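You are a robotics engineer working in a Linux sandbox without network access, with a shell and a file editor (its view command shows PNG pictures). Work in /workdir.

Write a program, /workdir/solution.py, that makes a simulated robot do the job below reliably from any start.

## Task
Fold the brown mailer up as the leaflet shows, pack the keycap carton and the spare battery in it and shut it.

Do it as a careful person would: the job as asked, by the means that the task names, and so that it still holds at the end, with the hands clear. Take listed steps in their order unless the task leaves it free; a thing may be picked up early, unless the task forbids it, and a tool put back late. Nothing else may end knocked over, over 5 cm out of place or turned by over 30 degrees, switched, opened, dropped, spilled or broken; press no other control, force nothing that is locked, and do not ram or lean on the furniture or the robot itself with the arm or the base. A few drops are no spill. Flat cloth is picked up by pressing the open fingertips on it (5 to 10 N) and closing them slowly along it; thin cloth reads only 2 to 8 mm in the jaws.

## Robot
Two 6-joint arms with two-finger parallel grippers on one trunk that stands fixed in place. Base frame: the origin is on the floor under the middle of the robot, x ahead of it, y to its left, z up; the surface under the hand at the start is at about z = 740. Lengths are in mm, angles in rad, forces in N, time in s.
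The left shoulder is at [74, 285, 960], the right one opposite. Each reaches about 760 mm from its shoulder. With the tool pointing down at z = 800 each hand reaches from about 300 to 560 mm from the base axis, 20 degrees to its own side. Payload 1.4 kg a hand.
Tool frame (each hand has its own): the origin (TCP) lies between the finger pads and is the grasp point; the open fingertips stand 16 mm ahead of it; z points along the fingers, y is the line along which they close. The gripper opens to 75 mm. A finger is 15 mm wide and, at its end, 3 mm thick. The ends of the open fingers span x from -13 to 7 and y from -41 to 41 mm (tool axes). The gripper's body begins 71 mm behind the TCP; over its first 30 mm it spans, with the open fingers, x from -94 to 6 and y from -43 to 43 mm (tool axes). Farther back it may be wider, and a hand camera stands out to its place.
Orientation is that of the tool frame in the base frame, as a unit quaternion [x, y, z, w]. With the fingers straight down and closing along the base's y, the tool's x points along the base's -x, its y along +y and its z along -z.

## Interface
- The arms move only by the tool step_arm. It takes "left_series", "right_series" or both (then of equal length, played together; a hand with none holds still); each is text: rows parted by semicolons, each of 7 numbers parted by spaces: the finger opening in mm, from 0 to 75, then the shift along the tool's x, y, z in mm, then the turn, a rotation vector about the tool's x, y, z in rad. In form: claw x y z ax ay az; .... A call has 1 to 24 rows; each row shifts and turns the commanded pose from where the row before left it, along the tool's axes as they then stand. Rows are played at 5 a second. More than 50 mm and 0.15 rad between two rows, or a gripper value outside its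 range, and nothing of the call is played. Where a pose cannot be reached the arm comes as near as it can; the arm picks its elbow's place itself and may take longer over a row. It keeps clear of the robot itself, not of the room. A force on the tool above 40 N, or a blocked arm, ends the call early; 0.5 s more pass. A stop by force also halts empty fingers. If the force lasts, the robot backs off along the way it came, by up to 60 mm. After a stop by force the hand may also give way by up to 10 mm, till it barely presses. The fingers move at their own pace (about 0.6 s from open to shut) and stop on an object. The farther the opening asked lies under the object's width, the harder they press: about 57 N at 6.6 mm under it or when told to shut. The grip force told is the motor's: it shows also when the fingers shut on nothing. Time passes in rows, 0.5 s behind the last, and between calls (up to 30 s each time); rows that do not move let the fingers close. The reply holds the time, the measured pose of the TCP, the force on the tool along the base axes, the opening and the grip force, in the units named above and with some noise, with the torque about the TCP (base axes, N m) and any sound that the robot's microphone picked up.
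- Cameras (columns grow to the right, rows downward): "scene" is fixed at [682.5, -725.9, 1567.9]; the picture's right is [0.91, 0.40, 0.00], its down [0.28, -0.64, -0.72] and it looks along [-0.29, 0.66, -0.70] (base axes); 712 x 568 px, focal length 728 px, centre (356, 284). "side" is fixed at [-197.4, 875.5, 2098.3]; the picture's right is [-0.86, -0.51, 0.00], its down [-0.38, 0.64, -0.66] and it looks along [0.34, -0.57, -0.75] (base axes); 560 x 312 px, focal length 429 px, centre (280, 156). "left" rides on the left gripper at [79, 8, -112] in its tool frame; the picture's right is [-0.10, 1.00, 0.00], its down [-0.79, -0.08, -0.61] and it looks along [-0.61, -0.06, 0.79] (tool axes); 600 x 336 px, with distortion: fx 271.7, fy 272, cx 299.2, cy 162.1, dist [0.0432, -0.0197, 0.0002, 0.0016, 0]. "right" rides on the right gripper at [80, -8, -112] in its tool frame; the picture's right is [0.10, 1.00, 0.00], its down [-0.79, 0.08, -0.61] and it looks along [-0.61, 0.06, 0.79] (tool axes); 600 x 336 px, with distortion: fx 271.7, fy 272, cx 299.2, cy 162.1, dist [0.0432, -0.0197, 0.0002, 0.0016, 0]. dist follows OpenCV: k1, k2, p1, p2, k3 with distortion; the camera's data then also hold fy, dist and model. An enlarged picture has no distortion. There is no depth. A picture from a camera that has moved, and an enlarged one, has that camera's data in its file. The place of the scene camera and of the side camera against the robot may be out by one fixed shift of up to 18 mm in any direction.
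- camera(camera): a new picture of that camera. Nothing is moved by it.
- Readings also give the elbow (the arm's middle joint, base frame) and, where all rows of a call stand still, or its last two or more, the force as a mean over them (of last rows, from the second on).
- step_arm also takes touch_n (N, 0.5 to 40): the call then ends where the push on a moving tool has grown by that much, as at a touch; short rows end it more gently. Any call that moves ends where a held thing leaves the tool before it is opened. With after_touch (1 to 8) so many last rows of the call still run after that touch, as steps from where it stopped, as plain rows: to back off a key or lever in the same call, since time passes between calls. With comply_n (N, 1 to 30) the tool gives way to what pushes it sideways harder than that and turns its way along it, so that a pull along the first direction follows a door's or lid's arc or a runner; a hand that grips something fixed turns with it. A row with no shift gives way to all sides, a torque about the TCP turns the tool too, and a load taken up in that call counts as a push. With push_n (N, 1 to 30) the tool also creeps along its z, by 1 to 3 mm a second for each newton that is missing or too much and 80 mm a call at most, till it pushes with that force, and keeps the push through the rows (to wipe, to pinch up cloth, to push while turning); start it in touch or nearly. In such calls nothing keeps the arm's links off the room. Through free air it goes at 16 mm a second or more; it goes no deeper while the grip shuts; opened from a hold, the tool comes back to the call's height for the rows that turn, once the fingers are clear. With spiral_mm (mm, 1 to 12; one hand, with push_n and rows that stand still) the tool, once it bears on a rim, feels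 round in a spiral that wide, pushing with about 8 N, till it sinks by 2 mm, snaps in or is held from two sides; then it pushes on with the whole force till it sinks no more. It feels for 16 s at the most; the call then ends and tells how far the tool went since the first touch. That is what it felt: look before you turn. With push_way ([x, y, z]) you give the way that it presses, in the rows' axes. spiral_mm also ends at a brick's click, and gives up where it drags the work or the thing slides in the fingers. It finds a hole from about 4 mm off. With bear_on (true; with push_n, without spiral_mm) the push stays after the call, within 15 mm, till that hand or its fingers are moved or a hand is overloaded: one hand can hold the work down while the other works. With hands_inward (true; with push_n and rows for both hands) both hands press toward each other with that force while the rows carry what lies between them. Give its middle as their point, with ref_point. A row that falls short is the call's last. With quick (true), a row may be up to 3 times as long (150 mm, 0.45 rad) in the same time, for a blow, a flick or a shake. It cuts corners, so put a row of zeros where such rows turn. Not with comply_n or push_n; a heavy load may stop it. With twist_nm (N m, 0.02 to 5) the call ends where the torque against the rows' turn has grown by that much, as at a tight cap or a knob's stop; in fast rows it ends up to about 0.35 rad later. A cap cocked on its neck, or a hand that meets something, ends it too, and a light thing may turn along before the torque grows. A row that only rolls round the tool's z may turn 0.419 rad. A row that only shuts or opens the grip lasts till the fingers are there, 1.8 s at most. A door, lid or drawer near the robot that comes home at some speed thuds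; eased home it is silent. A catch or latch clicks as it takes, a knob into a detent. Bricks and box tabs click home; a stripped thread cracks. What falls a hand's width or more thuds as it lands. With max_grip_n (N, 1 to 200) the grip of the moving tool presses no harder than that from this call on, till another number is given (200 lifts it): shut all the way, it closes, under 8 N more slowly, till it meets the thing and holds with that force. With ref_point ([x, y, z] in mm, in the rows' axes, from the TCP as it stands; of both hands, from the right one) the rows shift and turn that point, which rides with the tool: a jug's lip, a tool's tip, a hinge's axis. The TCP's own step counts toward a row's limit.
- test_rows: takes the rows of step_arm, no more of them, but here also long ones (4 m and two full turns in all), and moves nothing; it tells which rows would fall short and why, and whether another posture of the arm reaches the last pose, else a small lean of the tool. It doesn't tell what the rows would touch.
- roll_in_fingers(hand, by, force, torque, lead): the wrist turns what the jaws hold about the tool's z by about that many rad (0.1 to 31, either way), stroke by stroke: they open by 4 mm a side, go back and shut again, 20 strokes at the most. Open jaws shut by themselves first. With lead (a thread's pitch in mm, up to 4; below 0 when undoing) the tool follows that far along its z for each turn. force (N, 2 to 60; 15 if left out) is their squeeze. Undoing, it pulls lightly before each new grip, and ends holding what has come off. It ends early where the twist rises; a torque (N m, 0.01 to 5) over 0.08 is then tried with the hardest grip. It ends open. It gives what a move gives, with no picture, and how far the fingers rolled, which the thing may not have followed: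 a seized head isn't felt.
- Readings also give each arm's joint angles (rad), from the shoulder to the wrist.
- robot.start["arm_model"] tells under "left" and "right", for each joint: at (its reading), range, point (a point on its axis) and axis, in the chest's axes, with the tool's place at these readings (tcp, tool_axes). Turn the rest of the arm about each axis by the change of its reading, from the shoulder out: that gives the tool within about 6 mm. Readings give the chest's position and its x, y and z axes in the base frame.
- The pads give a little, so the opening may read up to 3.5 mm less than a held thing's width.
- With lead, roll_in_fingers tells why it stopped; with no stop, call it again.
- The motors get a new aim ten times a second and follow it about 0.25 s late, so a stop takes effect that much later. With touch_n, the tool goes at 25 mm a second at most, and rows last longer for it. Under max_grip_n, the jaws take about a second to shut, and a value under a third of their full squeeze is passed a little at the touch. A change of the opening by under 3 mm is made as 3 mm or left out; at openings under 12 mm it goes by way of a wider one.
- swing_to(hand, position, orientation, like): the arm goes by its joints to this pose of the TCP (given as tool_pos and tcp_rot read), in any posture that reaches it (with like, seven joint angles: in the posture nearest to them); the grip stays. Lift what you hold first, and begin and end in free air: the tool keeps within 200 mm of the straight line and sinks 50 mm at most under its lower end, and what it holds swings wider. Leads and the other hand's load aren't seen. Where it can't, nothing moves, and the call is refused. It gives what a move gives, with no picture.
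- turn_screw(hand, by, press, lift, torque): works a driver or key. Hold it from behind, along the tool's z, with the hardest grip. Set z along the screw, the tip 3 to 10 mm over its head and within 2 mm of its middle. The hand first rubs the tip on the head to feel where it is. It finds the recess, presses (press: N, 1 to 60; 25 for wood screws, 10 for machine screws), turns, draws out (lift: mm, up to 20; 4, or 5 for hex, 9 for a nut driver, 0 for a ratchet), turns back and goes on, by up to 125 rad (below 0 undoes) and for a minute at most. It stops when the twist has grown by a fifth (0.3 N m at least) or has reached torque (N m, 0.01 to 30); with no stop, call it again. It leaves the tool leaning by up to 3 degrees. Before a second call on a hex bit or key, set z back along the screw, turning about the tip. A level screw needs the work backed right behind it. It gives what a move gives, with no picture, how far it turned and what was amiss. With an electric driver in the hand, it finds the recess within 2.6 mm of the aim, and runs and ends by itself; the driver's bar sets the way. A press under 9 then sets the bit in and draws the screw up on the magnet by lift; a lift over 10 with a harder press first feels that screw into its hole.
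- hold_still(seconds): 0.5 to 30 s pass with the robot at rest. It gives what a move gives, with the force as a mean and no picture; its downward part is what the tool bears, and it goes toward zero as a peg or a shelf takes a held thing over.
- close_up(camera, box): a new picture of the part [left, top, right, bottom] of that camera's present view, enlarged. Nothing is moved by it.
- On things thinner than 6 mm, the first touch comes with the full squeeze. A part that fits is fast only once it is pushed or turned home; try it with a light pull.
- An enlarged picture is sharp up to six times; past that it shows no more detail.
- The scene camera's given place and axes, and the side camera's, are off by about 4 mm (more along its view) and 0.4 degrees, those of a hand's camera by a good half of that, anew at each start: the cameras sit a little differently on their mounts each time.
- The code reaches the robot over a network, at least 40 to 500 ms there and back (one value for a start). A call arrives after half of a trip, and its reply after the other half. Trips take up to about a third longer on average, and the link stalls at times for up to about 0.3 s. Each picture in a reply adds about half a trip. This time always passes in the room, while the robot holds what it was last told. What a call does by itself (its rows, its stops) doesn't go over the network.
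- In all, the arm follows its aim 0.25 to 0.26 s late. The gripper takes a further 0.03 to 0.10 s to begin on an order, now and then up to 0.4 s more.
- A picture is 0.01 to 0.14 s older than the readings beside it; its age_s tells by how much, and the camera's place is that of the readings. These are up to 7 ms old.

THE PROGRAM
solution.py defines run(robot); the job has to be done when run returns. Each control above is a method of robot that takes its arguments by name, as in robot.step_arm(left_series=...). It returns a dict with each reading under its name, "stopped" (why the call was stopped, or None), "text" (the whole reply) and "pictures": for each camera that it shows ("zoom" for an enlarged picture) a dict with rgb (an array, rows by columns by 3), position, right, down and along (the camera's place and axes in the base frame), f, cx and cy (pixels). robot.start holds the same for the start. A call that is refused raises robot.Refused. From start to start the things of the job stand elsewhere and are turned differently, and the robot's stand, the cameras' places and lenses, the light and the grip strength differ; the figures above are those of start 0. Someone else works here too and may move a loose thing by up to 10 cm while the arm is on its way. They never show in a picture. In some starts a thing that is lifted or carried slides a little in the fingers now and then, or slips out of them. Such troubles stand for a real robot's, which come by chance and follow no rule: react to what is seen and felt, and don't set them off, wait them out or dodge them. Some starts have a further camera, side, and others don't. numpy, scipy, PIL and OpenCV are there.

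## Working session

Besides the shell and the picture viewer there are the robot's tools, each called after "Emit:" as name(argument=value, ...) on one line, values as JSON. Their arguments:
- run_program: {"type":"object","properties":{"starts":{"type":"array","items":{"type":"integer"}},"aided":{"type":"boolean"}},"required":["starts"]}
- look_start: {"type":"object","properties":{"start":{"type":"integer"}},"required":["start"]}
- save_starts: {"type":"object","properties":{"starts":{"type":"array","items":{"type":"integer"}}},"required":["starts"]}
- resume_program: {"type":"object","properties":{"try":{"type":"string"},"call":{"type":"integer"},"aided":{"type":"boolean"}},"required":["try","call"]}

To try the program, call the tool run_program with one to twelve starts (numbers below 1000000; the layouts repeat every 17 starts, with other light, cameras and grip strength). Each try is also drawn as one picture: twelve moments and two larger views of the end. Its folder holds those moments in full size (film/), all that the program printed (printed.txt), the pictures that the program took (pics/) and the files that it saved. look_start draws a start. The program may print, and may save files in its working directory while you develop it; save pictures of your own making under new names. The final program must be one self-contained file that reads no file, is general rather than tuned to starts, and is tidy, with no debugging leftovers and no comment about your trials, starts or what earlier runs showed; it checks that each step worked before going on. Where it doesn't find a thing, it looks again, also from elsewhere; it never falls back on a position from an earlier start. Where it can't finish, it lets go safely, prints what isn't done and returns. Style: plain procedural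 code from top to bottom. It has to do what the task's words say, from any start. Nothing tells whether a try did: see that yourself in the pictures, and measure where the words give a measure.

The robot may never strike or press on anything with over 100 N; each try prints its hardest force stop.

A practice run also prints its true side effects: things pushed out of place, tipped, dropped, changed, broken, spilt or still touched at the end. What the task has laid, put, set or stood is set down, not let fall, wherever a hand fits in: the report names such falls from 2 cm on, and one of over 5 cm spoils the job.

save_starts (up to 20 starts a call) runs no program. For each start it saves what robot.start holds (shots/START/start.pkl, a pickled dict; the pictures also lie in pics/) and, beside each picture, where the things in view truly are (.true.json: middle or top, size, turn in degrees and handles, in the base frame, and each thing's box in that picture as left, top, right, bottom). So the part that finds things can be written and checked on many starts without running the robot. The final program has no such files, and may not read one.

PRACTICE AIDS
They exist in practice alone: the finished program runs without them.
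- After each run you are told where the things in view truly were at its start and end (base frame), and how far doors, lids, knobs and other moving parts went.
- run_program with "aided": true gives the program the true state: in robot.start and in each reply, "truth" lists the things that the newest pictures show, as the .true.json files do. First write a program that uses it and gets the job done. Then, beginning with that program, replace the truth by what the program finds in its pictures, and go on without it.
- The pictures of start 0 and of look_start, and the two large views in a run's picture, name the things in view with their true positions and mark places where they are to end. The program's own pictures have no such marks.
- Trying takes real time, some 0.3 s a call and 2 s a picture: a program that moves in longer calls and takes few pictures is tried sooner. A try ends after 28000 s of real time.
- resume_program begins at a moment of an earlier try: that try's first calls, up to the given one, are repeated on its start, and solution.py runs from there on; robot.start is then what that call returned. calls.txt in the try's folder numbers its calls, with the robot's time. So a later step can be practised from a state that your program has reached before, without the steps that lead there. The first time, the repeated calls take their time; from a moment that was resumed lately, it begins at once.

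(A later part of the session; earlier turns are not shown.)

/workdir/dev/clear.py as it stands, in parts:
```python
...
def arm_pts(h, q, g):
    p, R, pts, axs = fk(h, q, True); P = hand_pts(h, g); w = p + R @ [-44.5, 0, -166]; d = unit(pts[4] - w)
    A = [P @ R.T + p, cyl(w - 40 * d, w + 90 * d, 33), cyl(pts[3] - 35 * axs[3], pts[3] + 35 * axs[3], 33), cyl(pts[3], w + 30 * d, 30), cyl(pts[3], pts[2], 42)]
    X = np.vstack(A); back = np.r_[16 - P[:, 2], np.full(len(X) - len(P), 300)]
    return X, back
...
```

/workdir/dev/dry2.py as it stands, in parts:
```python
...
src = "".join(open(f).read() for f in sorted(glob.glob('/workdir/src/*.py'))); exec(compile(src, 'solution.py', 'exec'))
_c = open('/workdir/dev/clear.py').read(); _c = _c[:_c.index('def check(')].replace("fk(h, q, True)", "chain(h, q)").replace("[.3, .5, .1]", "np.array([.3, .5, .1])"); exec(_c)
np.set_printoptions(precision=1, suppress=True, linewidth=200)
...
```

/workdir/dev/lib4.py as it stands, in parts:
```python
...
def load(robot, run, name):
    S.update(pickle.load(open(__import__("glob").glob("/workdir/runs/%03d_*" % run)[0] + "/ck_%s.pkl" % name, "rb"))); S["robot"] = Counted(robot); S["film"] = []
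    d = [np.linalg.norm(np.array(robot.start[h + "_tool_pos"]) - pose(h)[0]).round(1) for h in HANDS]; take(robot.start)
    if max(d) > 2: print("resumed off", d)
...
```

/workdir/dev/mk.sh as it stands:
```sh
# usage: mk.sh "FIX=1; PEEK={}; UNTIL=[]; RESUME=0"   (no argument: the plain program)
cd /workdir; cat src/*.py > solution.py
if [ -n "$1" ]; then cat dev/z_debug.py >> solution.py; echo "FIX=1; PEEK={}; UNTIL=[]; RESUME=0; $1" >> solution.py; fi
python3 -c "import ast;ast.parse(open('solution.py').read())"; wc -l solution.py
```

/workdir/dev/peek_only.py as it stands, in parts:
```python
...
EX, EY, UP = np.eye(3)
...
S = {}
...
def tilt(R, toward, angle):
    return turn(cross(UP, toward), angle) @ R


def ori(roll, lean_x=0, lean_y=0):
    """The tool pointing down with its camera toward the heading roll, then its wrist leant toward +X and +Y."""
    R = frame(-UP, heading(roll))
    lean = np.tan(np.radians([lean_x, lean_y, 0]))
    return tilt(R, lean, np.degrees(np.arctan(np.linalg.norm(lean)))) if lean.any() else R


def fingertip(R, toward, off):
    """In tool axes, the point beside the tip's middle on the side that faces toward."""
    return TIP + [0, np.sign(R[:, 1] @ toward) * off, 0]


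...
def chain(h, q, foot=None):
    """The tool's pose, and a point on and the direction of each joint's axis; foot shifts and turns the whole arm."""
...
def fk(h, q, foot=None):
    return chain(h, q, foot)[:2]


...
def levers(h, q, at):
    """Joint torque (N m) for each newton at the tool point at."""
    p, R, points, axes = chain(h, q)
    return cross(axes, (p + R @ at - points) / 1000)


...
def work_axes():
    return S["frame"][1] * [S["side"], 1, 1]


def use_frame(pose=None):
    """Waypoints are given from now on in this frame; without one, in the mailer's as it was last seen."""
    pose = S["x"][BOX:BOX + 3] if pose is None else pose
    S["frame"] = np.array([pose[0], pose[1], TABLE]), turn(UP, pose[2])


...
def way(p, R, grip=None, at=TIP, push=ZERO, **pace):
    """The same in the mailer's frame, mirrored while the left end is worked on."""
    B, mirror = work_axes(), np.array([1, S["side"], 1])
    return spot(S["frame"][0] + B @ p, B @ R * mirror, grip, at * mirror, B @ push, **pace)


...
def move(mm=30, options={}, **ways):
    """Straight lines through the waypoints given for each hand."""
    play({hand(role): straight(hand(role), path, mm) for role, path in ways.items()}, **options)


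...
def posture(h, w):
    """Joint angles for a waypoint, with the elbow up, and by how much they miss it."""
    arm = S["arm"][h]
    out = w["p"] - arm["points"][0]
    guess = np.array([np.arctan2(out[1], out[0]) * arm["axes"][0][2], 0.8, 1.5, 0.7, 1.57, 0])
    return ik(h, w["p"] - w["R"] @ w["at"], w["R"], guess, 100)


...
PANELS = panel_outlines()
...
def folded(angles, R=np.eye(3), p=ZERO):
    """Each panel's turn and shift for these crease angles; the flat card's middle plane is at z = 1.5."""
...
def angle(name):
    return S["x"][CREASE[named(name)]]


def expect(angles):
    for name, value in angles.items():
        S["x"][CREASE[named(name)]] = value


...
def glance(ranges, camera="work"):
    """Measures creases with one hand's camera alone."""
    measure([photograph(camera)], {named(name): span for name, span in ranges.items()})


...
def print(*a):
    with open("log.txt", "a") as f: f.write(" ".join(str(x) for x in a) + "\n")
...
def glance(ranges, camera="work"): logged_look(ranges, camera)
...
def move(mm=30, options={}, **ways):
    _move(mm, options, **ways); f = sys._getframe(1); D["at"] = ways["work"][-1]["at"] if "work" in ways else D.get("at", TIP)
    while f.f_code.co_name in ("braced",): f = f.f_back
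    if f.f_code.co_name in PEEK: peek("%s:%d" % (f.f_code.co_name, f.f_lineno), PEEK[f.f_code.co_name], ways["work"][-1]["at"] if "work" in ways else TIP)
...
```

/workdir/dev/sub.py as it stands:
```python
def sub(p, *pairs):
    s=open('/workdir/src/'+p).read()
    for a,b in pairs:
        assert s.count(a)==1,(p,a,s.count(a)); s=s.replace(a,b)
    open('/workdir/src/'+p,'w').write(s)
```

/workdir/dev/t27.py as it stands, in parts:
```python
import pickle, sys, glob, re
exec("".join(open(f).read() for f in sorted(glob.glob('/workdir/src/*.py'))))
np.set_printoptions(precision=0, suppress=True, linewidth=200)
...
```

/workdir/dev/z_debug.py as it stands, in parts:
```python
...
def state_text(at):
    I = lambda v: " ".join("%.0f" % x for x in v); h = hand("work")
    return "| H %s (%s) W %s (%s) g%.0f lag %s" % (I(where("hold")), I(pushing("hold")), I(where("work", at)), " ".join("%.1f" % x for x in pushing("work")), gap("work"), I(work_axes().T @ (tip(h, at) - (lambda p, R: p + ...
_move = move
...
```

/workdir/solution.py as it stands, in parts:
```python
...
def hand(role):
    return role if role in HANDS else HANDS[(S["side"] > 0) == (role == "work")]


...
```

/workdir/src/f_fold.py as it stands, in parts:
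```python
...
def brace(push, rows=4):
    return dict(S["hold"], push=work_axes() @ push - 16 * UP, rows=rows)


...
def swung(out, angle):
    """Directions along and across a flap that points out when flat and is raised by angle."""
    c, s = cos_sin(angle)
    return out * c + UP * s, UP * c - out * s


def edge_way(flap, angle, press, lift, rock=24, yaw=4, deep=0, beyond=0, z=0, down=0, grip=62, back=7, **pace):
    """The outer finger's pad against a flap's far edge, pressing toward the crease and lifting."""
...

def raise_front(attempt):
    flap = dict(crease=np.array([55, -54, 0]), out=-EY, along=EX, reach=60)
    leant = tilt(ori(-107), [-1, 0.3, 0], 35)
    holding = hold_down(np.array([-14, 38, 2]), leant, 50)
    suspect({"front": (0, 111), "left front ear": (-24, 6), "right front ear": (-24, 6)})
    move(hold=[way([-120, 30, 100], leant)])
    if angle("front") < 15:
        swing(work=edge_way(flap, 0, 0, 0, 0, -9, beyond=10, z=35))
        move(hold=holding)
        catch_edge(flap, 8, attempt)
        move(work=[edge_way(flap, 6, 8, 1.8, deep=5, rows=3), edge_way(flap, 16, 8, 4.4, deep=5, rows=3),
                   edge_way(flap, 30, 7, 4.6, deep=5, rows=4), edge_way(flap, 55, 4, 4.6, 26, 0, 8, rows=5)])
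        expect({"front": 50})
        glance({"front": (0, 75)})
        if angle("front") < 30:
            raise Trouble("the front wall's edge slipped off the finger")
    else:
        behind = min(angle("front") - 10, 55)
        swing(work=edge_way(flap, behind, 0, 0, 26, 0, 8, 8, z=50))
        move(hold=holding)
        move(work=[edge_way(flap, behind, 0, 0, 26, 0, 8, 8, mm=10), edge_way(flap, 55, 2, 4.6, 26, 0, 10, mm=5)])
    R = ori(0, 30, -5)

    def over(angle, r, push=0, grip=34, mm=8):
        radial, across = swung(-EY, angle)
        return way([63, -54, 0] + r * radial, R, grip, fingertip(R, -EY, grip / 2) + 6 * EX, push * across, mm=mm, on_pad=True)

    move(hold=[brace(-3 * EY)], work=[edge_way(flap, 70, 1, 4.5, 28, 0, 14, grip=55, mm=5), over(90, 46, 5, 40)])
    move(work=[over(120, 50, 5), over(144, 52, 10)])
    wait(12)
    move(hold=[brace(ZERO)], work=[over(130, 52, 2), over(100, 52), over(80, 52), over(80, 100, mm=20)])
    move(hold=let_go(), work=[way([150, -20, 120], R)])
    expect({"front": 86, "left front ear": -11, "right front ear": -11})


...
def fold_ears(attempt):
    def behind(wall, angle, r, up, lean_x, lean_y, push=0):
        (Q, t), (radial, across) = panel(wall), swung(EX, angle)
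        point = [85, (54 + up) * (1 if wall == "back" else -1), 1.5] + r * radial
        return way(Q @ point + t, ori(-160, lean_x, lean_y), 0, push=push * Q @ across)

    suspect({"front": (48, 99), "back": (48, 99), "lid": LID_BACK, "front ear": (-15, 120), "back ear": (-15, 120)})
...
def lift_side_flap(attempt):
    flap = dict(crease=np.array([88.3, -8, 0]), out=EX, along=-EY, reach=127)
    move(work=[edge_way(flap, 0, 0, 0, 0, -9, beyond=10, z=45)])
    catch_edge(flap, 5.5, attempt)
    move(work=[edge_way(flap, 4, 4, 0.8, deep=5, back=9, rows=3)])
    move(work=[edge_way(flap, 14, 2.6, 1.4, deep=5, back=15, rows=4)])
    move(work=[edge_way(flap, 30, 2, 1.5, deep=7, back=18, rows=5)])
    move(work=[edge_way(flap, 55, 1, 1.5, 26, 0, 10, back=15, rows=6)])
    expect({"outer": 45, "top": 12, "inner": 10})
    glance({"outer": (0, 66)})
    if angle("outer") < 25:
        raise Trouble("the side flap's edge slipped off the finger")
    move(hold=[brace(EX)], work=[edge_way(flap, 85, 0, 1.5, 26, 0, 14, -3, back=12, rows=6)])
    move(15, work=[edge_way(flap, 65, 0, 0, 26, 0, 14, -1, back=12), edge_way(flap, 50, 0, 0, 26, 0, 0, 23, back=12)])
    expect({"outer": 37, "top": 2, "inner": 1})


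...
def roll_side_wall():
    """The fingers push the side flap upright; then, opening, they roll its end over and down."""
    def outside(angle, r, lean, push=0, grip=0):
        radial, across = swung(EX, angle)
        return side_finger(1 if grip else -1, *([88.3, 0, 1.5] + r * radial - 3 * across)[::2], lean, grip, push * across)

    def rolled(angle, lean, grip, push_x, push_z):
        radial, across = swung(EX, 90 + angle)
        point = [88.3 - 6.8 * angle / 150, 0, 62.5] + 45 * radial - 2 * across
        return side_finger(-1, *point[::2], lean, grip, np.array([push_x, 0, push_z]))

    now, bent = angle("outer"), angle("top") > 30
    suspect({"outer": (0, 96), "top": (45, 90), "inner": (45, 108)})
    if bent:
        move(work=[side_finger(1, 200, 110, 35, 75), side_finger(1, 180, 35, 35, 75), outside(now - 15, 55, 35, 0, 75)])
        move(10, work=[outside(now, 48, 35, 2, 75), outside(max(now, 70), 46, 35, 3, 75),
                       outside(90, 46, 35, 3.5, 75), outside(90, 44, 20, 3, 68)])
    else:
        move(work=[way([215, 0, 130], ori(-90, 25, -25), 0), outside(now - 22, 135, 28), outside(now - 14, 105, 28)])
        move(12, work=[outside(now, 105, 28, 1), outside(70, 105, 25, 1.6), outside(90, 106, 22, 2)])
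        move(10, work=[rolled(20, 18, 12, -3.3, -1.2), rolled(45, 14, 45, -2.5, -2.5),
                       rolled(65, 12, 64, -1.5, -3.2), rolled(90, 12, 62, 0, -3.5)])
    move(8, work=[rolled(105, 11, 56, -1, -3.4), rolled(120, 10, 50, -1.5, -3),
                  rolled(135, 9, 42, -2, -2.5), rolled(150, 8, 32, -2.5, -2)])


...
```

```bash
cd /workdir && cat > /tmp/e.py <<'EOF'
exec(open('dev/sub.py').read())
sub('f_fold.py',
("""    move(work=[edge_way(flap, 4, 4, 0.8, deep=5, back=9, rows=3)])
    move(work=[edge_way(flap, 14, 2.6, 1.4, deep=5, back=15, rows=4)])
    move(work=[edge_way(flap, 30, 2, 1.5, deep=7, back=18, rows=5)])
    move(work=[edge_way(flap, 55, 1, 1.5, 26, 0, 10, back=15, rows=6)])
""", """    move(work=[edge_way(flap, 4, 4.2, 0.8, deep=5, back=9, rows=3), edge_way(flap, 14, 2.8, 1.4, deep=5, back=15, rows=4),
               edge_way(flap, 30, 2.2, 1.5, deep=7, back=18, rows=5), edge_way(flap, 55, 1.2, 1.5, 26, 0, 10, back=15, rows=6)])
"""),
("""    expect({"outer": 45, "top": 12, "inner": 10})
    glance({"outer": (0, 66)})
    if angle("outer") < 25:
""", """    expect({"outer": 47, "top": 11, "inner": 10})
    glance({"outer": (0, 66)})
    if angle("outer") < 25:
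"""),
("outside(now - 15, 55, 35, 0, 75)])", "outside(max(now - 15, 14), 60, 35, 0, 75)])"),
("""        move(10, work=[outside(now, 48, 35, 2, 75),""", """        move(10, work=[outside(max(now, 30), 50, 35, 2, 75),"""),
("""        return way(Q @ point + t, ori(-160, lean_x, lean_y), 0, push=push * Q @ across)
""", """        return way(np.maximum(Q @ point + t, [-np.inf, -np.inf, 12]), ori(-160, lean_x, lean_y), 0, push=push * Q @ across)
"""),
("""def raise_front(attempt):
    flap = dict(crease=np.array([55, -54, 0]), out=-EY, along=EX, reach=60)
""", """def raise_front(attempt):
    def spring(angle):
        \"\"\"The share of its full resistance that the wall gives at this angle: less, where it has been bent before.\"\"\"
        return np.clip((angle - now) / (0.67 * now + 8), 0, 1)

    def over(angle, r, push=0, grip=34, mm=8):
        radial, across = swung(-EY, angle)
        return way([63, -54, 0] + r * radial, R, grip, fingertip(R, -EY, grip / 2) + 6 * EX, push * across, mm=mm, on_pad=True)

    flap, now, R = dict(crease=np.array([55, -54, 0]), out=-EY, along=EX, reach=60), angle("front"), ori(0, 30, -5)
"""),
("""    if angle("front") < 15:
        swing""", """    if now < 15:
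        swing"""),
("""        behind = min(angle("front") - 10, 55)
""", """        behind = min(now - 10, 55)
"""),
("""edge_way(flap, 55, 2, 4.6, 26, 0, 10, mm=5)])
    R = ori(0, 30, -5)

    def over(angle, r, push=0, grip=34, mm=8):
        radial, across = swung(-EY, angle)
        return way([63, -54, 0] + r * radial, R, grip, fingertip(R, -EY, grip / 2) + 6 * EX, push * across, mm=mm, on_pad=True)

    move(hold=[brace(-3 * EY)], work=[edge_way(flap, 70, 1, 4.5, 28, 0, 14, grip=55, mm=5), over(90, 46, 5, 40)])
    move(work=[over(120, 50, 5), over(144, 52, 10)])
""", """edge_way(flap, 55, 2 * spring(55), 4.6 * spring(55), 26, 0, 14, mm=5)])
    move(hold=[brace(-3 * EY)],
         work=[edge_way(flap, 70, 1, 4.5 * spring(70), 28, 0, 14, grip=55, mm=5), over(90, 46, 5 * spring(90), 40)])
    move(work=[over(120, 50, 5 * spring(120)), over(144, 52, 10)])
"""))
EOF
python3 /tmp/e.py; sed -n '/^def raise_front/,/^def lid_height/p' src/f_fold.py; bash dev/mk.sh 'FIX=0; PEEK=dict(raise_front=("work",)); UNTIL=["battery pack"]; CK="/workdir/runs/101_start43/ck_59.pkl"'
```

```text
def raise_front(attempt):
    def spring(angle):
        """The share of its full resistance that the wall gives at this angle: less, where it has been bent before."""
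        return np.clip((angle - now) / (0.67 * now + 8), 0, 1)

    def over(angle, r, push=0, grip=34, mm=8):
        radial, across = swung(-EY, angle)
        return way([63, -54, 0] + r * radial, R, grip, fingertip(R, -EY, grip / 2) + 6 * EX, push * across, mm=mm, on_pad=True)

    flap, now, R = dict(crease=np.array([55, -54, 0]), out=-EY, along=EX, reach=60), angle("front"), ori(0, 30, -5)
    leant = tilt(ori(-107), [-1, 0.3, 0], 35)
    holding = hold_down(np.array([-14, 38, 2]), leant, 50)
    suspect({"front": (0, 111), "left front ear": (-24, 6), "right front ear": (-24, 6)})
    move(hold=[way([-120, 30, 100], leant)])
    if now < 15:
        swing(work=edge_way(flap, 0, 0, 0, 0, -9, beyond=10, z=35))
        move(hold=holding)
        catch_edge(flap, 8, attempt)
        move(work=[edge_way(flap, 6, 8, 1.8, deep=5, rows=3), edge_way(flap, 16, 8, 4.4, deep=5, rows=3),
                   edge_way(flap, 30, 7, 4.6, deep=5, rows=4), edge_way(flap, 55, 4, 4.6, 26, 0, 8, rows=5)])
        expect({"front": 50})
        glance({"front": (0, 75)})
        if angle("front") < 30:
            raise Trouble("the front wall's edge slipped off the finger")
    else:
        behind = min(now - 10, 55)
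        swing(work=edge_way(flap, behind, 0, 0, 26, 0, 8, 8, z=50))
        move(hold=holding)
        move(work=[edge_way(flap, behind, 0, 0, 26, 0, 8, 8, mm=10), edge_way(flap, 55, 2 * spring(55), 4.6 * spring(55), 26, 0, 14, mm=5)])
    move(hold=[brace(-3 * EY)],
         work=[edge_way(flap, 70, 1, 4.5 * spring(70), 28, 0, 14, grip=55, mm=5), over(90, 46, 5 * spring(90), 40)])
    move(work=[over(120, 50, 5 * spring(120)), over(144, 52, 10)])
    wait(12)
    move(hold=[brace(ZERO)], work=[over(130, 52, 2), over(100, 52), over(80, 52), over(80, 100, mm=20)])
    move(hold=let_go(), work=[way([150, -20, 120], R)])
    expect({"front": 86, "left front ear": -11, "right front ear": -11})


def lid_height():
1952 solution.py
```

Emit:
resume_program(try="100_start43", call=76, aided=true)

```text
start 43: the program ran to its end; ended at 547 s after 183 calls; force stops 2, the hardest at 40 N; side effects: none; picture: runs/105_start43/film.png
truly, at the start (base frame, mm): brown mailer middle [355.0, -53.0, 741.0], turned -68.0 degrees; keycap carton middle [447.0, -461.0, 748.0], turned 133.0 degrees; brown mailer inside top [359.0, -52.0, 743.0], turned -68.0 degrees; spare battery middle [586.0, 277.0, 749.0], turned -61.0 degrees; brown mailer right front ear middle [318.0, -185.0, 741.0], turned to -0.0 degrees (shut 90.0, open 0.0); test card middle [80.0, 540.0, 850.0], turned 3.0 degrees; brown mailer front wall middle [277.0, -84.0, 741.0], turned to 0.0 degrees (shut 90.0, open 0.0); brown mailer right outer wall middle [399.0, -164.0, 741.0], turned to -0.0 degrees (shut 90.0, open 0.0); brown mailer right wall top middle [412.0, -195.0, 741.0], turned to 0.0 degrees (shut 90.0, open 0.0); brown mailer right inner wall middle [424.0, -226.0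, 741.0], turned to 0.0 degrees (shut 90.0, open 0.0); brown mailer right back ear middle [473.0, -123.0, 741.0], turned to 0.0 degrees (shut 90.0, open 0.0); brown mailer left front ear middle [238.0, 17.0, 741.0], turned to -0.0 degrees (shut 90.0, open 0.0); brown mailer back wall middle [434.0, -22.0, 741.0], turned to -0.0 degrees (shut 90.0, open 0.0); brown mailer left outer wall middle [311.0, 57.0, 741.0], turned to -0.0 degrees (shut 90.0, open 0.0); brown mailer left wall top middle [299.0, 89.0, 741.0], turned to 0.0 degrees (shut 90.0, open 0.0); brown mailer left back ear middle [392.0, 79.0, 741.0], turned to 0.0 degrees (shut 90.0, open 0.0)
truly, at the end (base frame, mm): brown mailer middle [377.0, -2.0, 741.0], turned -89.0 degrees; keycap carton middle [447.0, -461.0, 748.0], turned 133.0 degrees; brown mailer inside top [381.0, -2.0, 743.0], turned -89.0 degrees; spare battery middle [586.0, 277.0, 749.0], turned -61.0 degrees; brown mailer right inner wall middle [378.0, -98.0, 804.0], turned to 73.2 degrees (shut 90.0, open 0.0); brown mailer right wall top middle [379.0, -127.0, 794.0], turned to 39.2 degrees (shut 90.0, open 0.0); brown mailer right lid wing middle [465.0, -100.0, 849.0], turned to 0.9 degrees (shut 90.0, open 0.0); brown mailer left lid wing middle [462.0, 99.0, 849.0], turned to 0.1 degrees (shut 90.0, open 0.0); brown mailer right front ear middle [340.0, -89.0, 775.0], turned to 86.5 degrees (shut 90.0, open 0.0); brown mailer right outer wall middle [378.0, -109.0, 766.0], turned to 52.6 degrees (shut 90.0, open 0.0); brown mailer left front ear middle [338.0, 81.0, 775.0], turned to 93.8 degrees (shut 90.0, open 0.0); brown mailer right back ear middle [413.0, -87.0, 774.0], turned to 88.5 degrees (shut 90.0, open 0.0);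 brown mailer left back ear middle [410.0, 84.0, 774.0], turned to 88.2 degrees (shut 90.0, open 0.0); brown mailer left outer wall middle [375.0, 117.0, 742.0], turned to 0.4 degrees (shut 90.0, open 0.0); brown mailer left wall top middle [374.0, 151.0, 742.0], turned to -0.1 degrees (shut 90.0, open 0.0); brown mailer lid middle [463.0, 0.0, 849.0], turned to -18.3 degrees (shut 90.0, open 0.0)
truly, parts that move: brown mailer right front ear turns from 90 (shut) to 0 (open) degrees: -0 at the start, -8.5 to 156.5 on the way, 86.5 at the end; brown mailer front wall turns from 90 (shut) to 0 (open) degrees: 0 at the start, 0 to 138.9 on the way, 76.7 at the end; brown mailer right outer wall turns from 90 (shut) to 0 (open) degrees: -0 at the start, -0.1 to 92.4 on the way, 52.6 at the end; brown mailer right wall top turns from 90 (shut) to 0 (open) degrees: 0 at the start, -0.2 to 72.8 on the way, 39.2 at the end; brown mailer right inner wall turns from 90 (shut) to 0 (open) degrees: 0 at the start, 0 to 124.7 on the way, 73.2 at the end; brown mailer right back ear turns from 90 (shut) to 0 (open) degrees: 0 at the start, -24.9 to 154 on the way, 88.5 at the end; brown mailer left front ear turns from 90 (shut) to 0 (open) degrees: -0 at the start, -7 to 161.5 on the way, 93.8 at the end; brown mailer back wall turns from 90 (shut) to 0 (open) degrees: -0 at the start, -0 to 145.4 on the way, 81.4 at the end
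```

```bash
cd /workdir && cut -c1-230 runs/105_start43/log.txt
```

```text
resumed achieve fold the front wall R 59 miss 47.5
   anchored [ 1.  2. -0.] [ 0.  1. -1.] -> [ 1. -0.  0.] [ 1. -0. -1.]
 look0 #68 t134 late:1922 sh0.59 0.6s box [343 -64 -91] moved [0 0 0] err [-0.2  0.3  0.4] front=70 
== achieve fold the front wall R #68 t134
  peek1 #70 raise_front:1107 box [0 0] -0 | H -120 32 101 (0 -0 -0) W 116 -20 144 (0.0 0.2 -0.1) g0 lag 0 1 -1
  peek2 #73 raise_front:1121 box [0 0] -0 | H -14 37 5 (-0 0 -17) W 46 -59 106 (-0.6 0.1 -1.3) g62 lag 1 2 1
  peek3 #75 raise_front:1122 box [0 0] -0 | H -14 37 5 (-0 0 -17) W 55 -89 48 (0.3 -0.0 0.7) g62 lag 0 -0 -1
  peek4 #77 raise_front:1123 box [0 0] -0 front=99 | H -13 37 5 (-0 -3 -17) W 59 -49 47 (1.1 1.4 0.8) g40 lag -4 5 1
   #78 stopped in row 7 (left hand): the force on the tool passed its limit at 40 N (the readings are from after the stop); the commanded pose is now the measured one
   STOPAT ['_run_code:88', 'fold_front_and_back:1779', 'raise_front:1125'] ('l', array([ 1., -0.,  1.]), array([-9., 41., 10.]), 0.0) ('r', array([1., 0., 4.]), array([56.,  2., 45.]), 32.8)
fold the front wall: stopped in row 7 (left hand): the force on the tool passed its limit at 40 N (the readings are from after the stop); the commanded pose is now the measured one
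   anchored [-4. -0. -3.] [ 3. -1.  0.] -> [-2. -0. -1.] [ 0. -2. -1.]
 look5 #86 t164 achieve:1759 sh0.59 1.1s box [344 -64 -91] moved [2 0 0] err [0.6 1.3 0.8] Rfe=-1 front=76 Lfe=-1 
== achieve fold the back wall R #86 t164
 look6 #95 t178 slide_mailer:1010 sh0.61 0.6s box [336 -60 -94] moved [-2  0  1] err [0.6 1.  0. ] front=76 
 look7 #102 t198 raise_back:1164 sh0.70 0.1s box [336 -60 -95] moved [0 1 0] err [ 0.6  1.7 -0.2] back=4(-2) | H -6 -14 7 (-1 0 -17) W 110 215 45 (-0.3 -0.1 -0.7) g62 lag 2 2 2
   #107 the left forearm leant on something, up to 8 N
   #108 the left forearm leant on something, up to 8 N
 look8 #112 t233 achieve:1759 sh0.65 2.7s box [341 -61 -93] moved [ 4 -1  1] err [0.6 1.6 0.2] Rbe=-11(-2) Lbe=-11 lid=-20(-2) 
== slide_mailer  6 #112 t233
 look9 #121 t250 slide_mailer:1010 sh0.64 1.2s box [374  -8 -91] moved [-4 -8 -1] err [0.5 0.8 0.4] lid=-20 
 look10 #129 t263 slide_mailer:1010 sh0.66 1.2s box [377  -3 -90] moved [-1 -3  0] err [ 0.5 -0.4  0.2] 
== achieve fold the ears R #129 t263
 look11 #145 t306 achieve:1759 sh0.65 2.7s box [376  -2 -90] moved [-1  0  0] err [-0.5  0.9  0.3] Rfe=91 Rbe=89 
== achieve fold the ears L #145 t306
 look12 #161 t350 achieve:1759 sh0.66 2.8s box [377  -2 -90] moved [1 0 0] err [0.2 1.  0.3] Lbe=88 front=61 Lfe=94 
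== achieve lock the side wall R #161 t350
 look13 #175 t390 lift_side_flap:1240 sh0.57 0.2s box [378  -2 -90] moved [1 0 0] err [-0.3  1.1  0.1] Rinner=9 Rtop=10 Router=47 front=77(+7) back=83 | H -26 2 8 (3 1 -20) W 158 -7 106 (-1.7 0.5 -1.5) g62 lag -3 1 2
 look14 #192 t423 achieve:1759 sh0.67 2.6s box [379  -3 -89] moved [1 0 1] err [0.1 0.7 0.2] Rinner=71(-10) Rfe=87(+5) Rtop=36(+9) Router=51 lid=-18 
 look15 #207 t461 achieve:1759 sh0.66 2.7s box [379  -3 -89] moved [0 0 0] err [0.5 0.3 0.1] Rinner=72(-9) Rfe=87(+4) Rtop=38(+9) Router=52 lid=-18 
 look16 #222 t498 achieve:1759 sh0.64 2.8s box [380  -4 -89] moved [ 1 -1  0] err [0.2 0.6 0.3] Rinner=72(-8) Rfe=87(+4) Rtop=38(+8) Router=52 lid=-18 
 look17 #237 t540 achieve:1759 sh0.66 2.7s box [381  -5 -89] moved [ 0 -1  0] err [-0.4  0.7  0.3] Rinner=73(-4) Rfe=86(+4) Rtop=39(+5) Router=53 lid=-18 
Stopped: could not lock the side wall. Not done: the side walls, packing, shutting the lid.
  peek18 #242 end box [2 1] -0 | H -121 -17 147 (0 0 -1) W 114 -18 144 (-0.5 0.2 -0.2) g8 lag 0 0 -1
done t546 calls 242 real 477
```

```bash
cd /workdir && head -c 2500 dev/clear.py; ls runs/102_start43/film | head -20; python3 -c "
import cv2
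a=cv2.imread('runs/102_start43/pics/087_zoom.png'); print(a.shape); cv2.imwrite('pics/v.png', cv2.resize(a,None,fx=1.4,fy=1.4))"
```

```text
import cv2, itertools
from functools import lru_cache
from scipy.spatial import cKDTree
def grid(a, b, s=5): return np.linspace(a, b, max(2, int(abs(b - a) / s) + 1))
@lru_cache(None)
def hand_pts(h, g):
    P = []
    for b in grid(0, 87, 4):
        t = min(24, 2.5 + .167 * b if b < 27 else 7 + .4 * (b - 27))
        for x in grid(max(-94, -6 - .93 * b - max(0, b - 47) * .4), 6.5, 6):
            for y in (g / 2, g / 2 + t): P += [(x, y, 16 - b), (x, -y, 16 - b)]
    for x in grid(-94, 6, 8):
        for y in grid(-43, 43, 8): P += [(x, y, -71), (x, y, -101)]
    for z in grid(-101, -195, 10):
        for a in grid(0, 6.1, .35): P.append((-44.5 + 33 * np.cos(a), 33 * np.sin(a), z))
    c = np.array([79, 8 if h == "left" else -8, -112.]); al = np.array([-.61, 0, .79]); dn = np.array([-.79, 0, -.61])
    for a in (-13, 0, 13):
        for b in (-13, 0, 13):
            for d in (-28, -14, 0): P.append(c + a * dn + [0, b, 0] + d * al)
    for t in grid(0, 1, .08):
        for y in (-6, 6): P.append(np.array([-10, y, -115]) * (1 - t) + (c - 20 * al + [0, y, 0]) * t)
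    return np.array(P, float)
def cyl(a, b, r):
    R = frame(b - a, [.3, .5, .1]); t = np.linspace(0, 2 * np.pi, 16, endpoint=False); ring = r * (np.outer(np.cos(t), R[:, 0]) + np.outer(np.sin(t), R[:, 1]))
    return np.vstack([a + (b - a) * s + ring for s in grid(0, 1, 12 / np.linalg.norm(b - a))] + [a + ring / 2, b + ring / 2])
def arm_pts(h, q, g):
    p, R, pts, axs = fk(h, q, True); P = hand_pts(h, g); w = p + R @ [-44.5, 0, -166]; d = unit(pts[4] - w)
    A = [P @ R.T + p, cyl(w - 40 * d, w + 90 * d, 33), cyl(pts[3] - 35 * axs[3], pts[3] + 35 * axs[3], 33), cyl(pts[3], w + 30 * d, 30), cyl(pts[3], pts[2], 42)]
    X = np.vstack(A); back = np.r_[16 - P[:, 2], np.full(len(X) - len(P), 300)]
    return X, back
FLAT = {}
for n, (_, _, _, o) in PANELS.items():
    o = np.array(o, "f4"); lo, hi = o.min(0), o.max(0)
    FLAT[n] = np.array([(x, y, 1.5) for x in grid(lo[0], hi[0], 3) for y in grid(lo[1], hi[1], 3) if cv2.pointPolygonTest(o, (float(x), float(y)), True) > -.5])
_T = {}
def scene_tree(angles):
    key = repr(angles)
    if key not in _T:
        P = []; N = []
        for angle in angles if isinstance(angles, list) else [angles]:
            T = folded(angle)
            for n in PANELS:
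                if abs(T[n][0][2, 2] - 1) + abs(T[n][1][2]) > .01: P.append(FLAT[n] @ T[n][0].T + T[n][1]); N += [n] * len(P[-1])
        _T[key] = (cKDTree(np.vstack(P)) if P else None, np.array(N))00_0s.png
01_14s.png
02_20s.png
03_43s.png
04_56s.png
05_62s.png
06_73s.png
07_79s.png
08_91s.png
09_103s.png
10_108s.png
11_114s.png
(568, 712, 3)
```

View /workdir/pics/v.png

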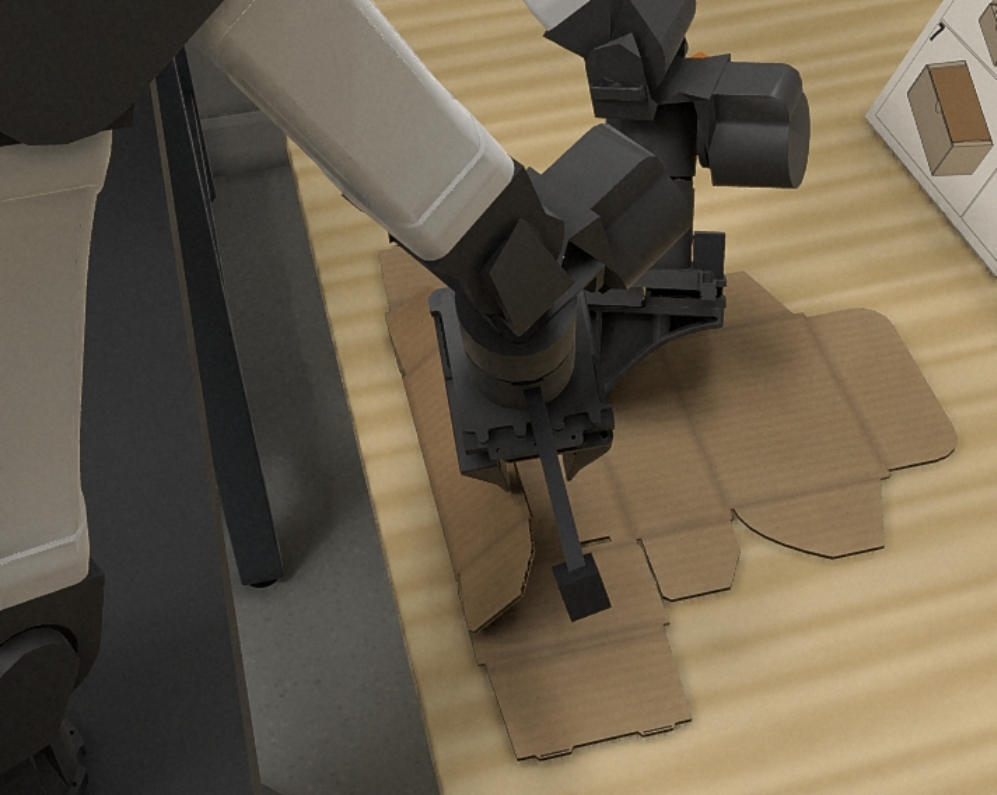

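View /workdir/runs/102_start43/film.png

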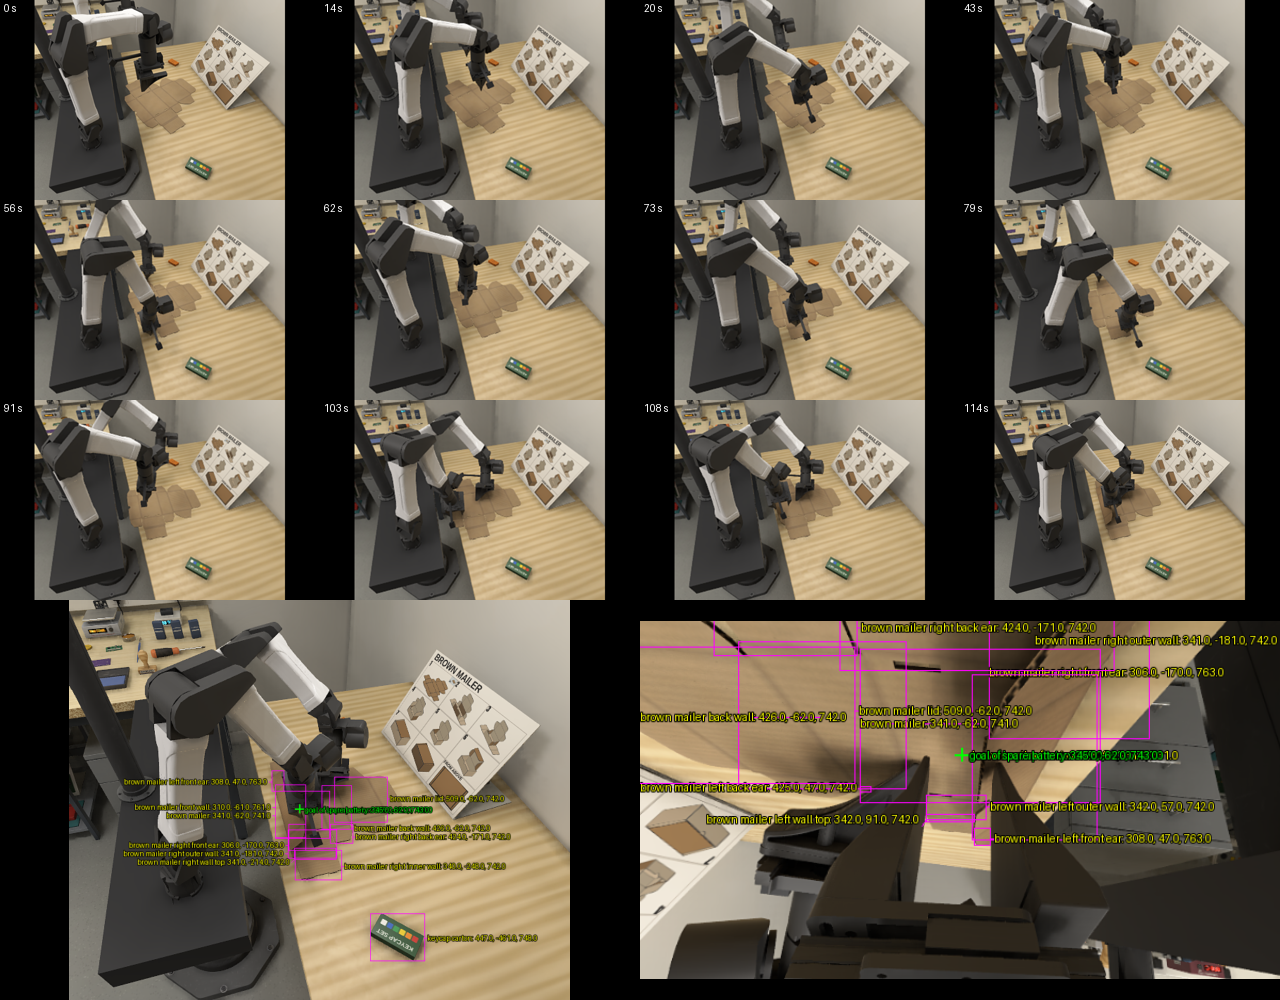

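```bash
cd /workdir && cat > dev/t32.py <<'EOF'
import pickle, sys, re
exec("".join(open("/workdir/src/"+f).read() for f in sorted(__import__("os").listdir("/workdir/src"))))
src = open("/workdir/dev/clear.py").read(); exec(src[:src.index("FLAT = {}")].replace("fk(h, q, True)", "chain(h, q)"))
key, st, d = pickle.load(open("/workdir/runs/101_start43/ck_59.pkl", "rb")); S.update(st); use_frame([338, -60, -95]); S["side"] = 1
np.set_printoptions(precision=0, suppress=True)
leant = tilt(ori(-107), [-1, 0.3, 0], 35); R = ori(0, 30, -5)
def over(angle, r, push=0, grip=34, mm=8):
    radial, across = swung(-EY, angle)
    return way([63, -54, 0] + r * radial, R, grip, fingertip(R, -EY, grip / 2) + 6 * EX, push * across, mm=mm, on_pad=True)
H = posture("left", way([-14, 38, 2], leant))[0]; A, ba = arm_pts("left", H, 0)
loc = lambda p: work_axes().T @ (p - S["frame"][0])
for a in (90, 120, 135, 144, 155):
    q = posture("right", over(a, 52))[0]; B, bb = arm_pts("right", q, 34); dist, i = cKDTree(A).query(B); j = dist.argmin()
    print(a, "%.0f" % dist[j], loc(B[j]), bb[j], loc(A[i[j]]), ba[i[j]])
for a in (120, 139, 146):
    T = folded({"front": a, "left front ear": -8, "right front ear": -8})
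    for n in ("front", "left front ear"):
        P = np.array([(x, y, 1.5) for x in np.arange(-135, 136, 3) for y in np.arange(-115, -54, 3) if cv2.pointPolygonTest(np.array(PANELS[n][3], "f4"), (float(x), float(y)), True) > -1]) @ T[n][0].T + T[n][1]
        dist, i = cKDTree(np.array([loc(p) for p in A])).query(P); j = dist.argmin(); print(a, n, "%.0f" % dist[j], P[j], ba[i[j]])
EOF
python3 -W ignore dev/t32.py
```

```text
90 86 [ 35.  -8. 135.] 53.85714285714286 [-30.  36.  98.] 87.0
120 73 [ 35.  18. 128.] 53.85714285714286 [-30.  36.  98.] 87.0
135 67 [ 32.  30. 126.] 58.00000000000001 [-27.  44.  98.] 87.0
144 63 [ 29.  37. 126.] 62.142857142857146 [-25.  52.  98.] 87.0
155 58 [ 27.  43. 124.] 66.28571428571429 [-23.  60.  98.] 87.0
120 front 50 [-84. -24.  54.] 120.07
120 left front ear 38 [-108.  -28.   53.] 120.07
139 front 43 [-27.  -8.  42.] 37.28571428571429
139 left front ear 49 [-114.  -15.   41.] 120.07
146 front 38 [-27.  -3.  36.] 33.142857142857146
146 left front ear 54 [-120.  -14.   35.] 120.07
```

```bash
cd /workdir && python3 - <<'EOF'
s=open('dev/z_debug.py').read()
s=s.replace('''    return "| H %s (%s) W''','''    return "F %s / %s " % tuple(I(work_axes().T @ S["read"][hand(r) + "_contact_force"]) for r in ("hold", "work")) + "| H %s (%s) W''')
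open('dev/z_debug.py','w').write(s)
EOF
bash dev/mk.sh 'FIX=0; PEEK=dict(raise_front=("work",)); UNTIL=["back wall"]; CK="/workdir/runs/101_start43/ck_59.pkl"'
python3 - <<'EOF'
s=open('/workdir/solution.py').read()
a="    move(work=[over(120, 50, 5 * spring(120)), over(144, 52, 10)])\n"
assert a in s
s=s.replace(a,"    move(work=[over(120, 50, 5 * spring(120))])\n    for a_, f_ in ((128, 6), (135, 7), (140, 8), (144, 9), (144, 10)): move(work=[over(a_, 52, f_)])\n")
open('/workdir/solution.py','w').write(s)
EOF
grep -h "look.*achieve" runs/09[4-9]_*/log.txt runs/101_*/log.txt | grep -o " front=[0-9]*[^ ]* Lfe=-[0-9]*\| front=[0-9]*[^ ]* Rfe=-[0-9]*" | cut -d' ' -f2 | sort | uniq -c | tr '\n' ' '
```

```text
1952 solution.py
      7 front=86       6 front=87 
```

Emit:
resume_program(try="100_start43", call=76, aided=true)

```text
start 43: the program ran to its end; ended at 187 s after 44 calls; force stops 0; side effects: none; picture: runs/106_start43/film.png
truly, at the start (base frame, mm): brown mailer middle [355.0, -53.0, 741.0], turned -68.0 degrees; keycap carton middle [447.0, -461.0, 748.0], turned 133.0 degrees; brown mailer inside top [359.0, -52.0, 743.0], turned -68.0 degrees; spare battery middle [586.0, 277.0, 749.0], turned -61.0 degrees; brown mailer right front ear middle [318.0, -185.0, 741.0], turned to -0.0 degrees (shut 90.0, open 0.0); test card middle [80.0, 540.0, 850.0], turned 3.0 degrees; brown mailer front wall middle [277.0, -84.0, 741.0], turned to 0.0 degrees (shut 90.0, open 0.0); brown mailer right outer wall middle [399.0, -164.0, 741.0], turned to -0.0 degrees (shut 90.0, open 0.0); brown mailer right wall top middle [412.0, -195.0, 741.0], turned to 0.0 degrees (shut 90.0, open 0.0); brown mailer right inner wall middle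 [424.0, -226.0, 741.0], turned to 0.0 degrees (shut 90.0, open 0.0); brown mailer right back ear middle [473.0, -123.0, 741.0], turned to 0.0 degrees (shut 90.0, open 0.0); brown mailer left front ear middle [238.0, 17.0, 741.0], turned to -0.0 degrees (shut 90.0, open 0.0); brown mailer back wall middle [434.0, -22.0, 741.0], turned to -0.0 degrees (shut 90.0, open 0.0); brown mailer left outer wall middle [311.0, 57.0, 741.0], turned to -0.0 degrees (shut 90.0, open 0.0); brown mailer left wall top middle [299.0, 89.0, 741.0], turned to 0.0 degrees (shut 90.0, open 0.0); brown mailer left back ear middle [392.0, 79.0, 741.0], turned to 0.0 degrees (shut 90.0, open 0.0)
truly, at the end (base frame, mm): brown mailer middle [340.0, -62.0, 742.0], turned -91.0 degrees; keycap carton middle [447.0, -461.0, 748.0], turned 133.0 degrees; brown mailer inside top [344.0, -62.0, 743.0], turned -91.0 degrees; spare battery middle [586.0, 277.0, 749.0], turned -61.0 degrees; brown mailer left front ear middle [277.0, 46.0, 771.0], turned to -22.6 degrees (shut 90.0, open 0.0); brown mailer right front ear middle [275.0, -168.0, 771.0], turned to -22.6 degrees (shut 90.0, open 0.0); brown mailer left outer wall middle [341.0, 57.0, 742.0], turned to 0.3 degrees (shut 90.0, open 0.0); brown mailer right outer wall middle [338.0, -181.0, 742.0], turned to 0.3 degrees (shut 90.0, open 0.0); brown mailer left wall top middle [341.0, 91.0, 742.0], turned to -0.1 degrees (shut 90.0, open 0.0); brown mailer right wall top middle [338.0, -215.0, 742.0], turned to -0.2 degrees (shut 90.0, open 0.0); brown mailer left inner wall middle [341.0, 124.0, 742.0], turned to 0.1 degrees (shut 90.0, open 0.0); brown mailer right inner wall middle [338.0, -248.0, 742.0], turned to 0.1 degrees (shut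 90.0, open 0.0); brown mailer front wall middle [285.0, -61.0, 772.0], turned to 89.9 degrees (shut 90.0, open 0.0); brown mailer left back ear middle [424.0, 46.0, 742.0], turned to 0.5 degrees (shut 90.0, open 0.0); brown mailer right back ear middle [422.0, -171.0, 742.0], turned to 0.4 degrees (shut 90.0, open 0.0); brown mailer back wall middle [424.0, -63.0, 742.0], turned to 0.0 degrees (shut 90.0, open 0.0)
truly, parts that move: brown mailer right front ear turns from 90 (shut) to 0 (open) degrees: -0 at the start, -43.4 to -0 on the way, -22.6 at the end; brown mailer front wall turns from 90 (shut) to 0 (open) degrees: 0 at the start, 0 to 150.6 on the way, 89.9 at the end; brown mailer right outer wall turns from 90 (shut) to 0 (open) degrees: -0 at the start, -0 to 0.3 on the way, 0.3 at the end; brown mailer right wall top turns from 90 (shut) to 0 (open) degrees: 0 at the start, -0.2 to 0 on the way, -0.2 at the end; brown mailer right inner wall turns from 90 (shut) to 0 (open) degrees: 0 at the start, 0 to 0.1 on the way, 0.1 at the end; brown mailer right back ear turns from 90 (shut) to 0 (open) degrees: 0 at the start, 0 to 0.4 on the way, 0.4 at the end; brown mailer left front ear turns from 90 (shut) to 0 (open) degrees: -0 at the start, -43.4 to -0 on the way, -22.6 at the end; brown mailer back wall turns from 90 (shut) to 0 (open) degrees: -0 at the start, -0 to 0.1 on the way, 0 at the end
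```

```bash
cd /workdir && cut -c1-230 runs/106_start43/log.txt
```

```text
resumed achieve fold the front wall R 59 miss 47.5
   anchored [1. 1. 0.] [-0.  1. -1.] -> [ 0. -0.  1.] [-0.  0. -1.]
 look0 #68 t135 late:1923 sh0.57 0.6s box [343 -64 -91] moved [0 0 0] err [-0.3  0.3  0.4] front=70 
== achieve fold the front wall R #68 t135
  peek1 #70 raise_front:1107 box [0 0] -0 F -2 -2 1 / -1 1 -1 | H -120 32 101 (0 -0 -0) W 115 -20 144 (0.1 0.1 0.4) g0 lag -0 0 -1
  peek2 #73 raise_front:1121 box [0 0] -0 F -2 -3 20 / -1 2 0 | H -14 37 5 (-0 0 -17) W 46 -59 106 (-0.6 0.3 -1.7) g62 lag 0 2 1
  peek3 #75 raise_front:1122 box [0 0] -0 F -2 -2 21 / 1 -2 0 | H -14 37 5 (-0 0 -17) W 55 -88 48 (0.2 -0.1 0.5) g62 lag 0 1 -1
  peek4 #77 raise_front:1123 box [0 0] -0 front=99 F 0 4 18 / 0 -4 0 | H -13 37 5 (-0 -3 -17) W 58 -49 47 (1.3 1.4 0.8) g40 lag -5 5 1
  peek5 #79 raise_front:1125 box [0 0] -0 front=133 F -1 5 20 / -0 -3 0 | H -13 37 5 (-1 -3 -17) W 62 -17 44 (0.7 2.2 -0.6) g36 lag -1 12 0
  peek6 #81 raise_front:1126 box [1 0] -0 Rfe=-5 front=137 Lfe=-5 F 0 4 19 / 1 -7 3 | H -13 37 5 (-1 -3 -17) W 62 -12 43 (0.2 3.2 -2.5) g33 lag -1 10 2
  peek7 #83 raise_front:1126 box [1 0] -0 Rfe=-14 front=142 Lfe=-14 F -1 4 20 / 2 -10 6 | H -13 37 5 (-0 -3 -17) W 62 -8 39 (-0.3 4.2 -4.7) g33 lag -1 9 2
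  peek8 #85 raise_front:1126 box [1 0] -0 Rfe=-20 front=144 Lfe=-20 F -0 4 19 / 1 -9 7 | H -13 37 5 (-0 -3 -17) W 62 -6 37 (-1.1 5.2 -7.7) g33 lag -1 8 4
  peek9 #87 raise_front:1126 box [1 0] -0 Rfe=-28 front=147 Lfe=-28 F 0 5 19 / 1 -7 10 | H -13 37 5 (-1 -3 -17) W 62 -4 35 (-1.2 5.6 -9.5) g33 lag -1 8 4
  peek10 #89 raise_front:1126 box [1 0] -0 Rfe=-33 Lfe=-33 F -0 4 18 / 1 -7 9 | H -13 37 5 (-1 -3 -17) W 62 -3 34 (-1.0 6.0 -9.6) g33 lag -1 9 3
  peek11 #92 raise_front:1128 box [1 0] -0 Rfe=-23 front=90 Lfe=-23 F 0 -1 16 / 0 1 -2 | H -14 38 6 (0 0 -18) W 62 -72 99 (0.2 0.1 0.2) g33 lag -1 -1 1
  peek12 #94 raise_front:1129 box [1 1] -0 F -1 -4 -0 / -0 -4 -0 | H -14 39 90 (0 -0 -0) W 152 -21 120 (-0.6 0.3 -1.2) g33 lag 2 -1 -0
 look13 #98 t180 achieve:1760 sh0.57 1.3s box [343 -64 -91] moved [0 0 0] err [-0.9  0.9  0.8] Rfe=-23 front=90 Lfe=-23 
Stopped: stopping before achieve fold the back wall R. Not done: the front and back walls, the ears, the side walls, packing, shutting the lid.
  peek14 #103 end box [1 1] -0 F 0 -0 -1 / 1 2 -1 | H -115 -23 143 (-0 -0 0) W 114 -23 144 (-0.1 0.1 -0.4) g8 lag -0 -0 0
done t186 calls 103 real 71
```

```bash
cd /workdir && grep -h "look.*raise_back" runs/09[3-9]_*/log.txt runs/10[15]_*/log.txt | sed -E 's/.*err \[[^]]*\]//; s/\| H.*//' | tr '\n' ';'; echo; grep -c "lid's edge slipped" runs/09[3-9]_*/log.txt runs/10[15]_*/log.txt | grep -v ":0"; python3 - <<'EOF'
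import pickle,glob
for d in sorted(glob.glob('/workdir/runs/09[4-7]_*')+glob.glob('/workdir/runs/10[15]_*')):
    try: f=open(d+'/looks.pkl','rb')
    except: continue
    out=[]
    try:
        while 1:
            r=pickle.load(f)
            if 'back' in r.get('ranges',{}) and r['kind']=='look' and r['ranges']['back'][1]>100:
                x=r['x']; out.append((round(x[-len(r['x'])+0],0), r['angles'].get('back')))
                out[-1]=(x[-16:-12].round().tolist(), r['angles'].get('back'))
    except EOFError: pass
    print(d[-11:], out)
EOF
grep -n "CREASE =" -B3 -A6 src/c_see.py
```

```text
 back=5(-2) front=73(+12) ; back=4(-2) front=75(+9) ; back=4(-2) front=76(+9) ; front=76(+10) back=3(-2) ; back=4 ; back=4(-2) front=75(+9) ; front=75(+9) back=4(-2) ; back=4 front=75(+9) ; front=74(+13) back=4(-2) Rfe=-11(+11) ; front=72(+13) back=4(-2) ; back=5(-2) front=74(+10) ; front=75(+11) back=5(-2) ; back=4(-2) front=73(+11) ; front=74(+13) back=4(-2) Rfe=-9(+7) ; front=75(+11) back=4 ; front=75(+10) back=4(-2) ; back=5 ; back=4(-2) ;
runs/094_start23/log.txt:1
runs/101_start43/log.txt:1
094_start19 [([70.0, 84.0, -20.0, 0.0], None)]
094_start20 [([73.0, 83.0, -22.0, -0.0], None)]
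094_start22 [([75.0, 83.0, -23.0, -0.0], None)]
094_start23 [([77.0, -0.0, -1.0, 0.0], 3.0), ([74.0, 85.0, -25.0, -0.0], None)]
094_start24 [([73.0, 84.0, -22.0, 0.0], None)]
094_start26 [([73.0, 84.0, -23.0, -0.0], None)]
094_start27 []
094_start28 [([73.0, 83.0, -22.0, -0.0], None)]
094_start29 [([93.0, 84.0, -23.0, -0.0], None)]
094_start32 [([69.0, 83.0, -19.0, -0.0], None)]
095_start29 []
096_start10 [([70.0, 83.0, -21.0, -0.0], None)]
096_start12 [([75.0, 83.0, -22.0, -0.0], None)]
096_start27 [([70.0, 84.0, -22.0, -0.0], None)]
096_start29 [([72.0, 84.0, -22.0, -0.0], None)]
097_start27 []
101_start40 [([74.0, 86.0, -26.0, -0.0], None)]
101_start43 [([76.0, -0.0, -0.0, -0.0], 3.7), ([73.0, 84.0, -23.0, -0.0], None)]
105_start43 [([70.0, 84.0, -21.0, -0.0], None)]
4-
5-SLOT = {"left": 0, "right": 18, "scene": 36}
6-BOX = 42
7:CREASE = {name: BOX + 3 + i for i, name in enumerate(NAMES[1:])}
8-SIZE = BOX + 3 + len(CREASE)
9-FIRST_GUESS = np.r_[np.tile(np.eye(18)[4] * -0.75, 2), np.zeros(SIZE - 36)]
10-FIRST_DOUBT = np.array(([2, 2, 2.5, 0.2, 0.3, 0.2, 0.6, 0.35, 0.35, 2, 2, 2] + [2] * 3 + [0.15] * 3) * 2 + [12] * 3 + [0.5] * 3)
11-BINS = 8
12-
13-
```

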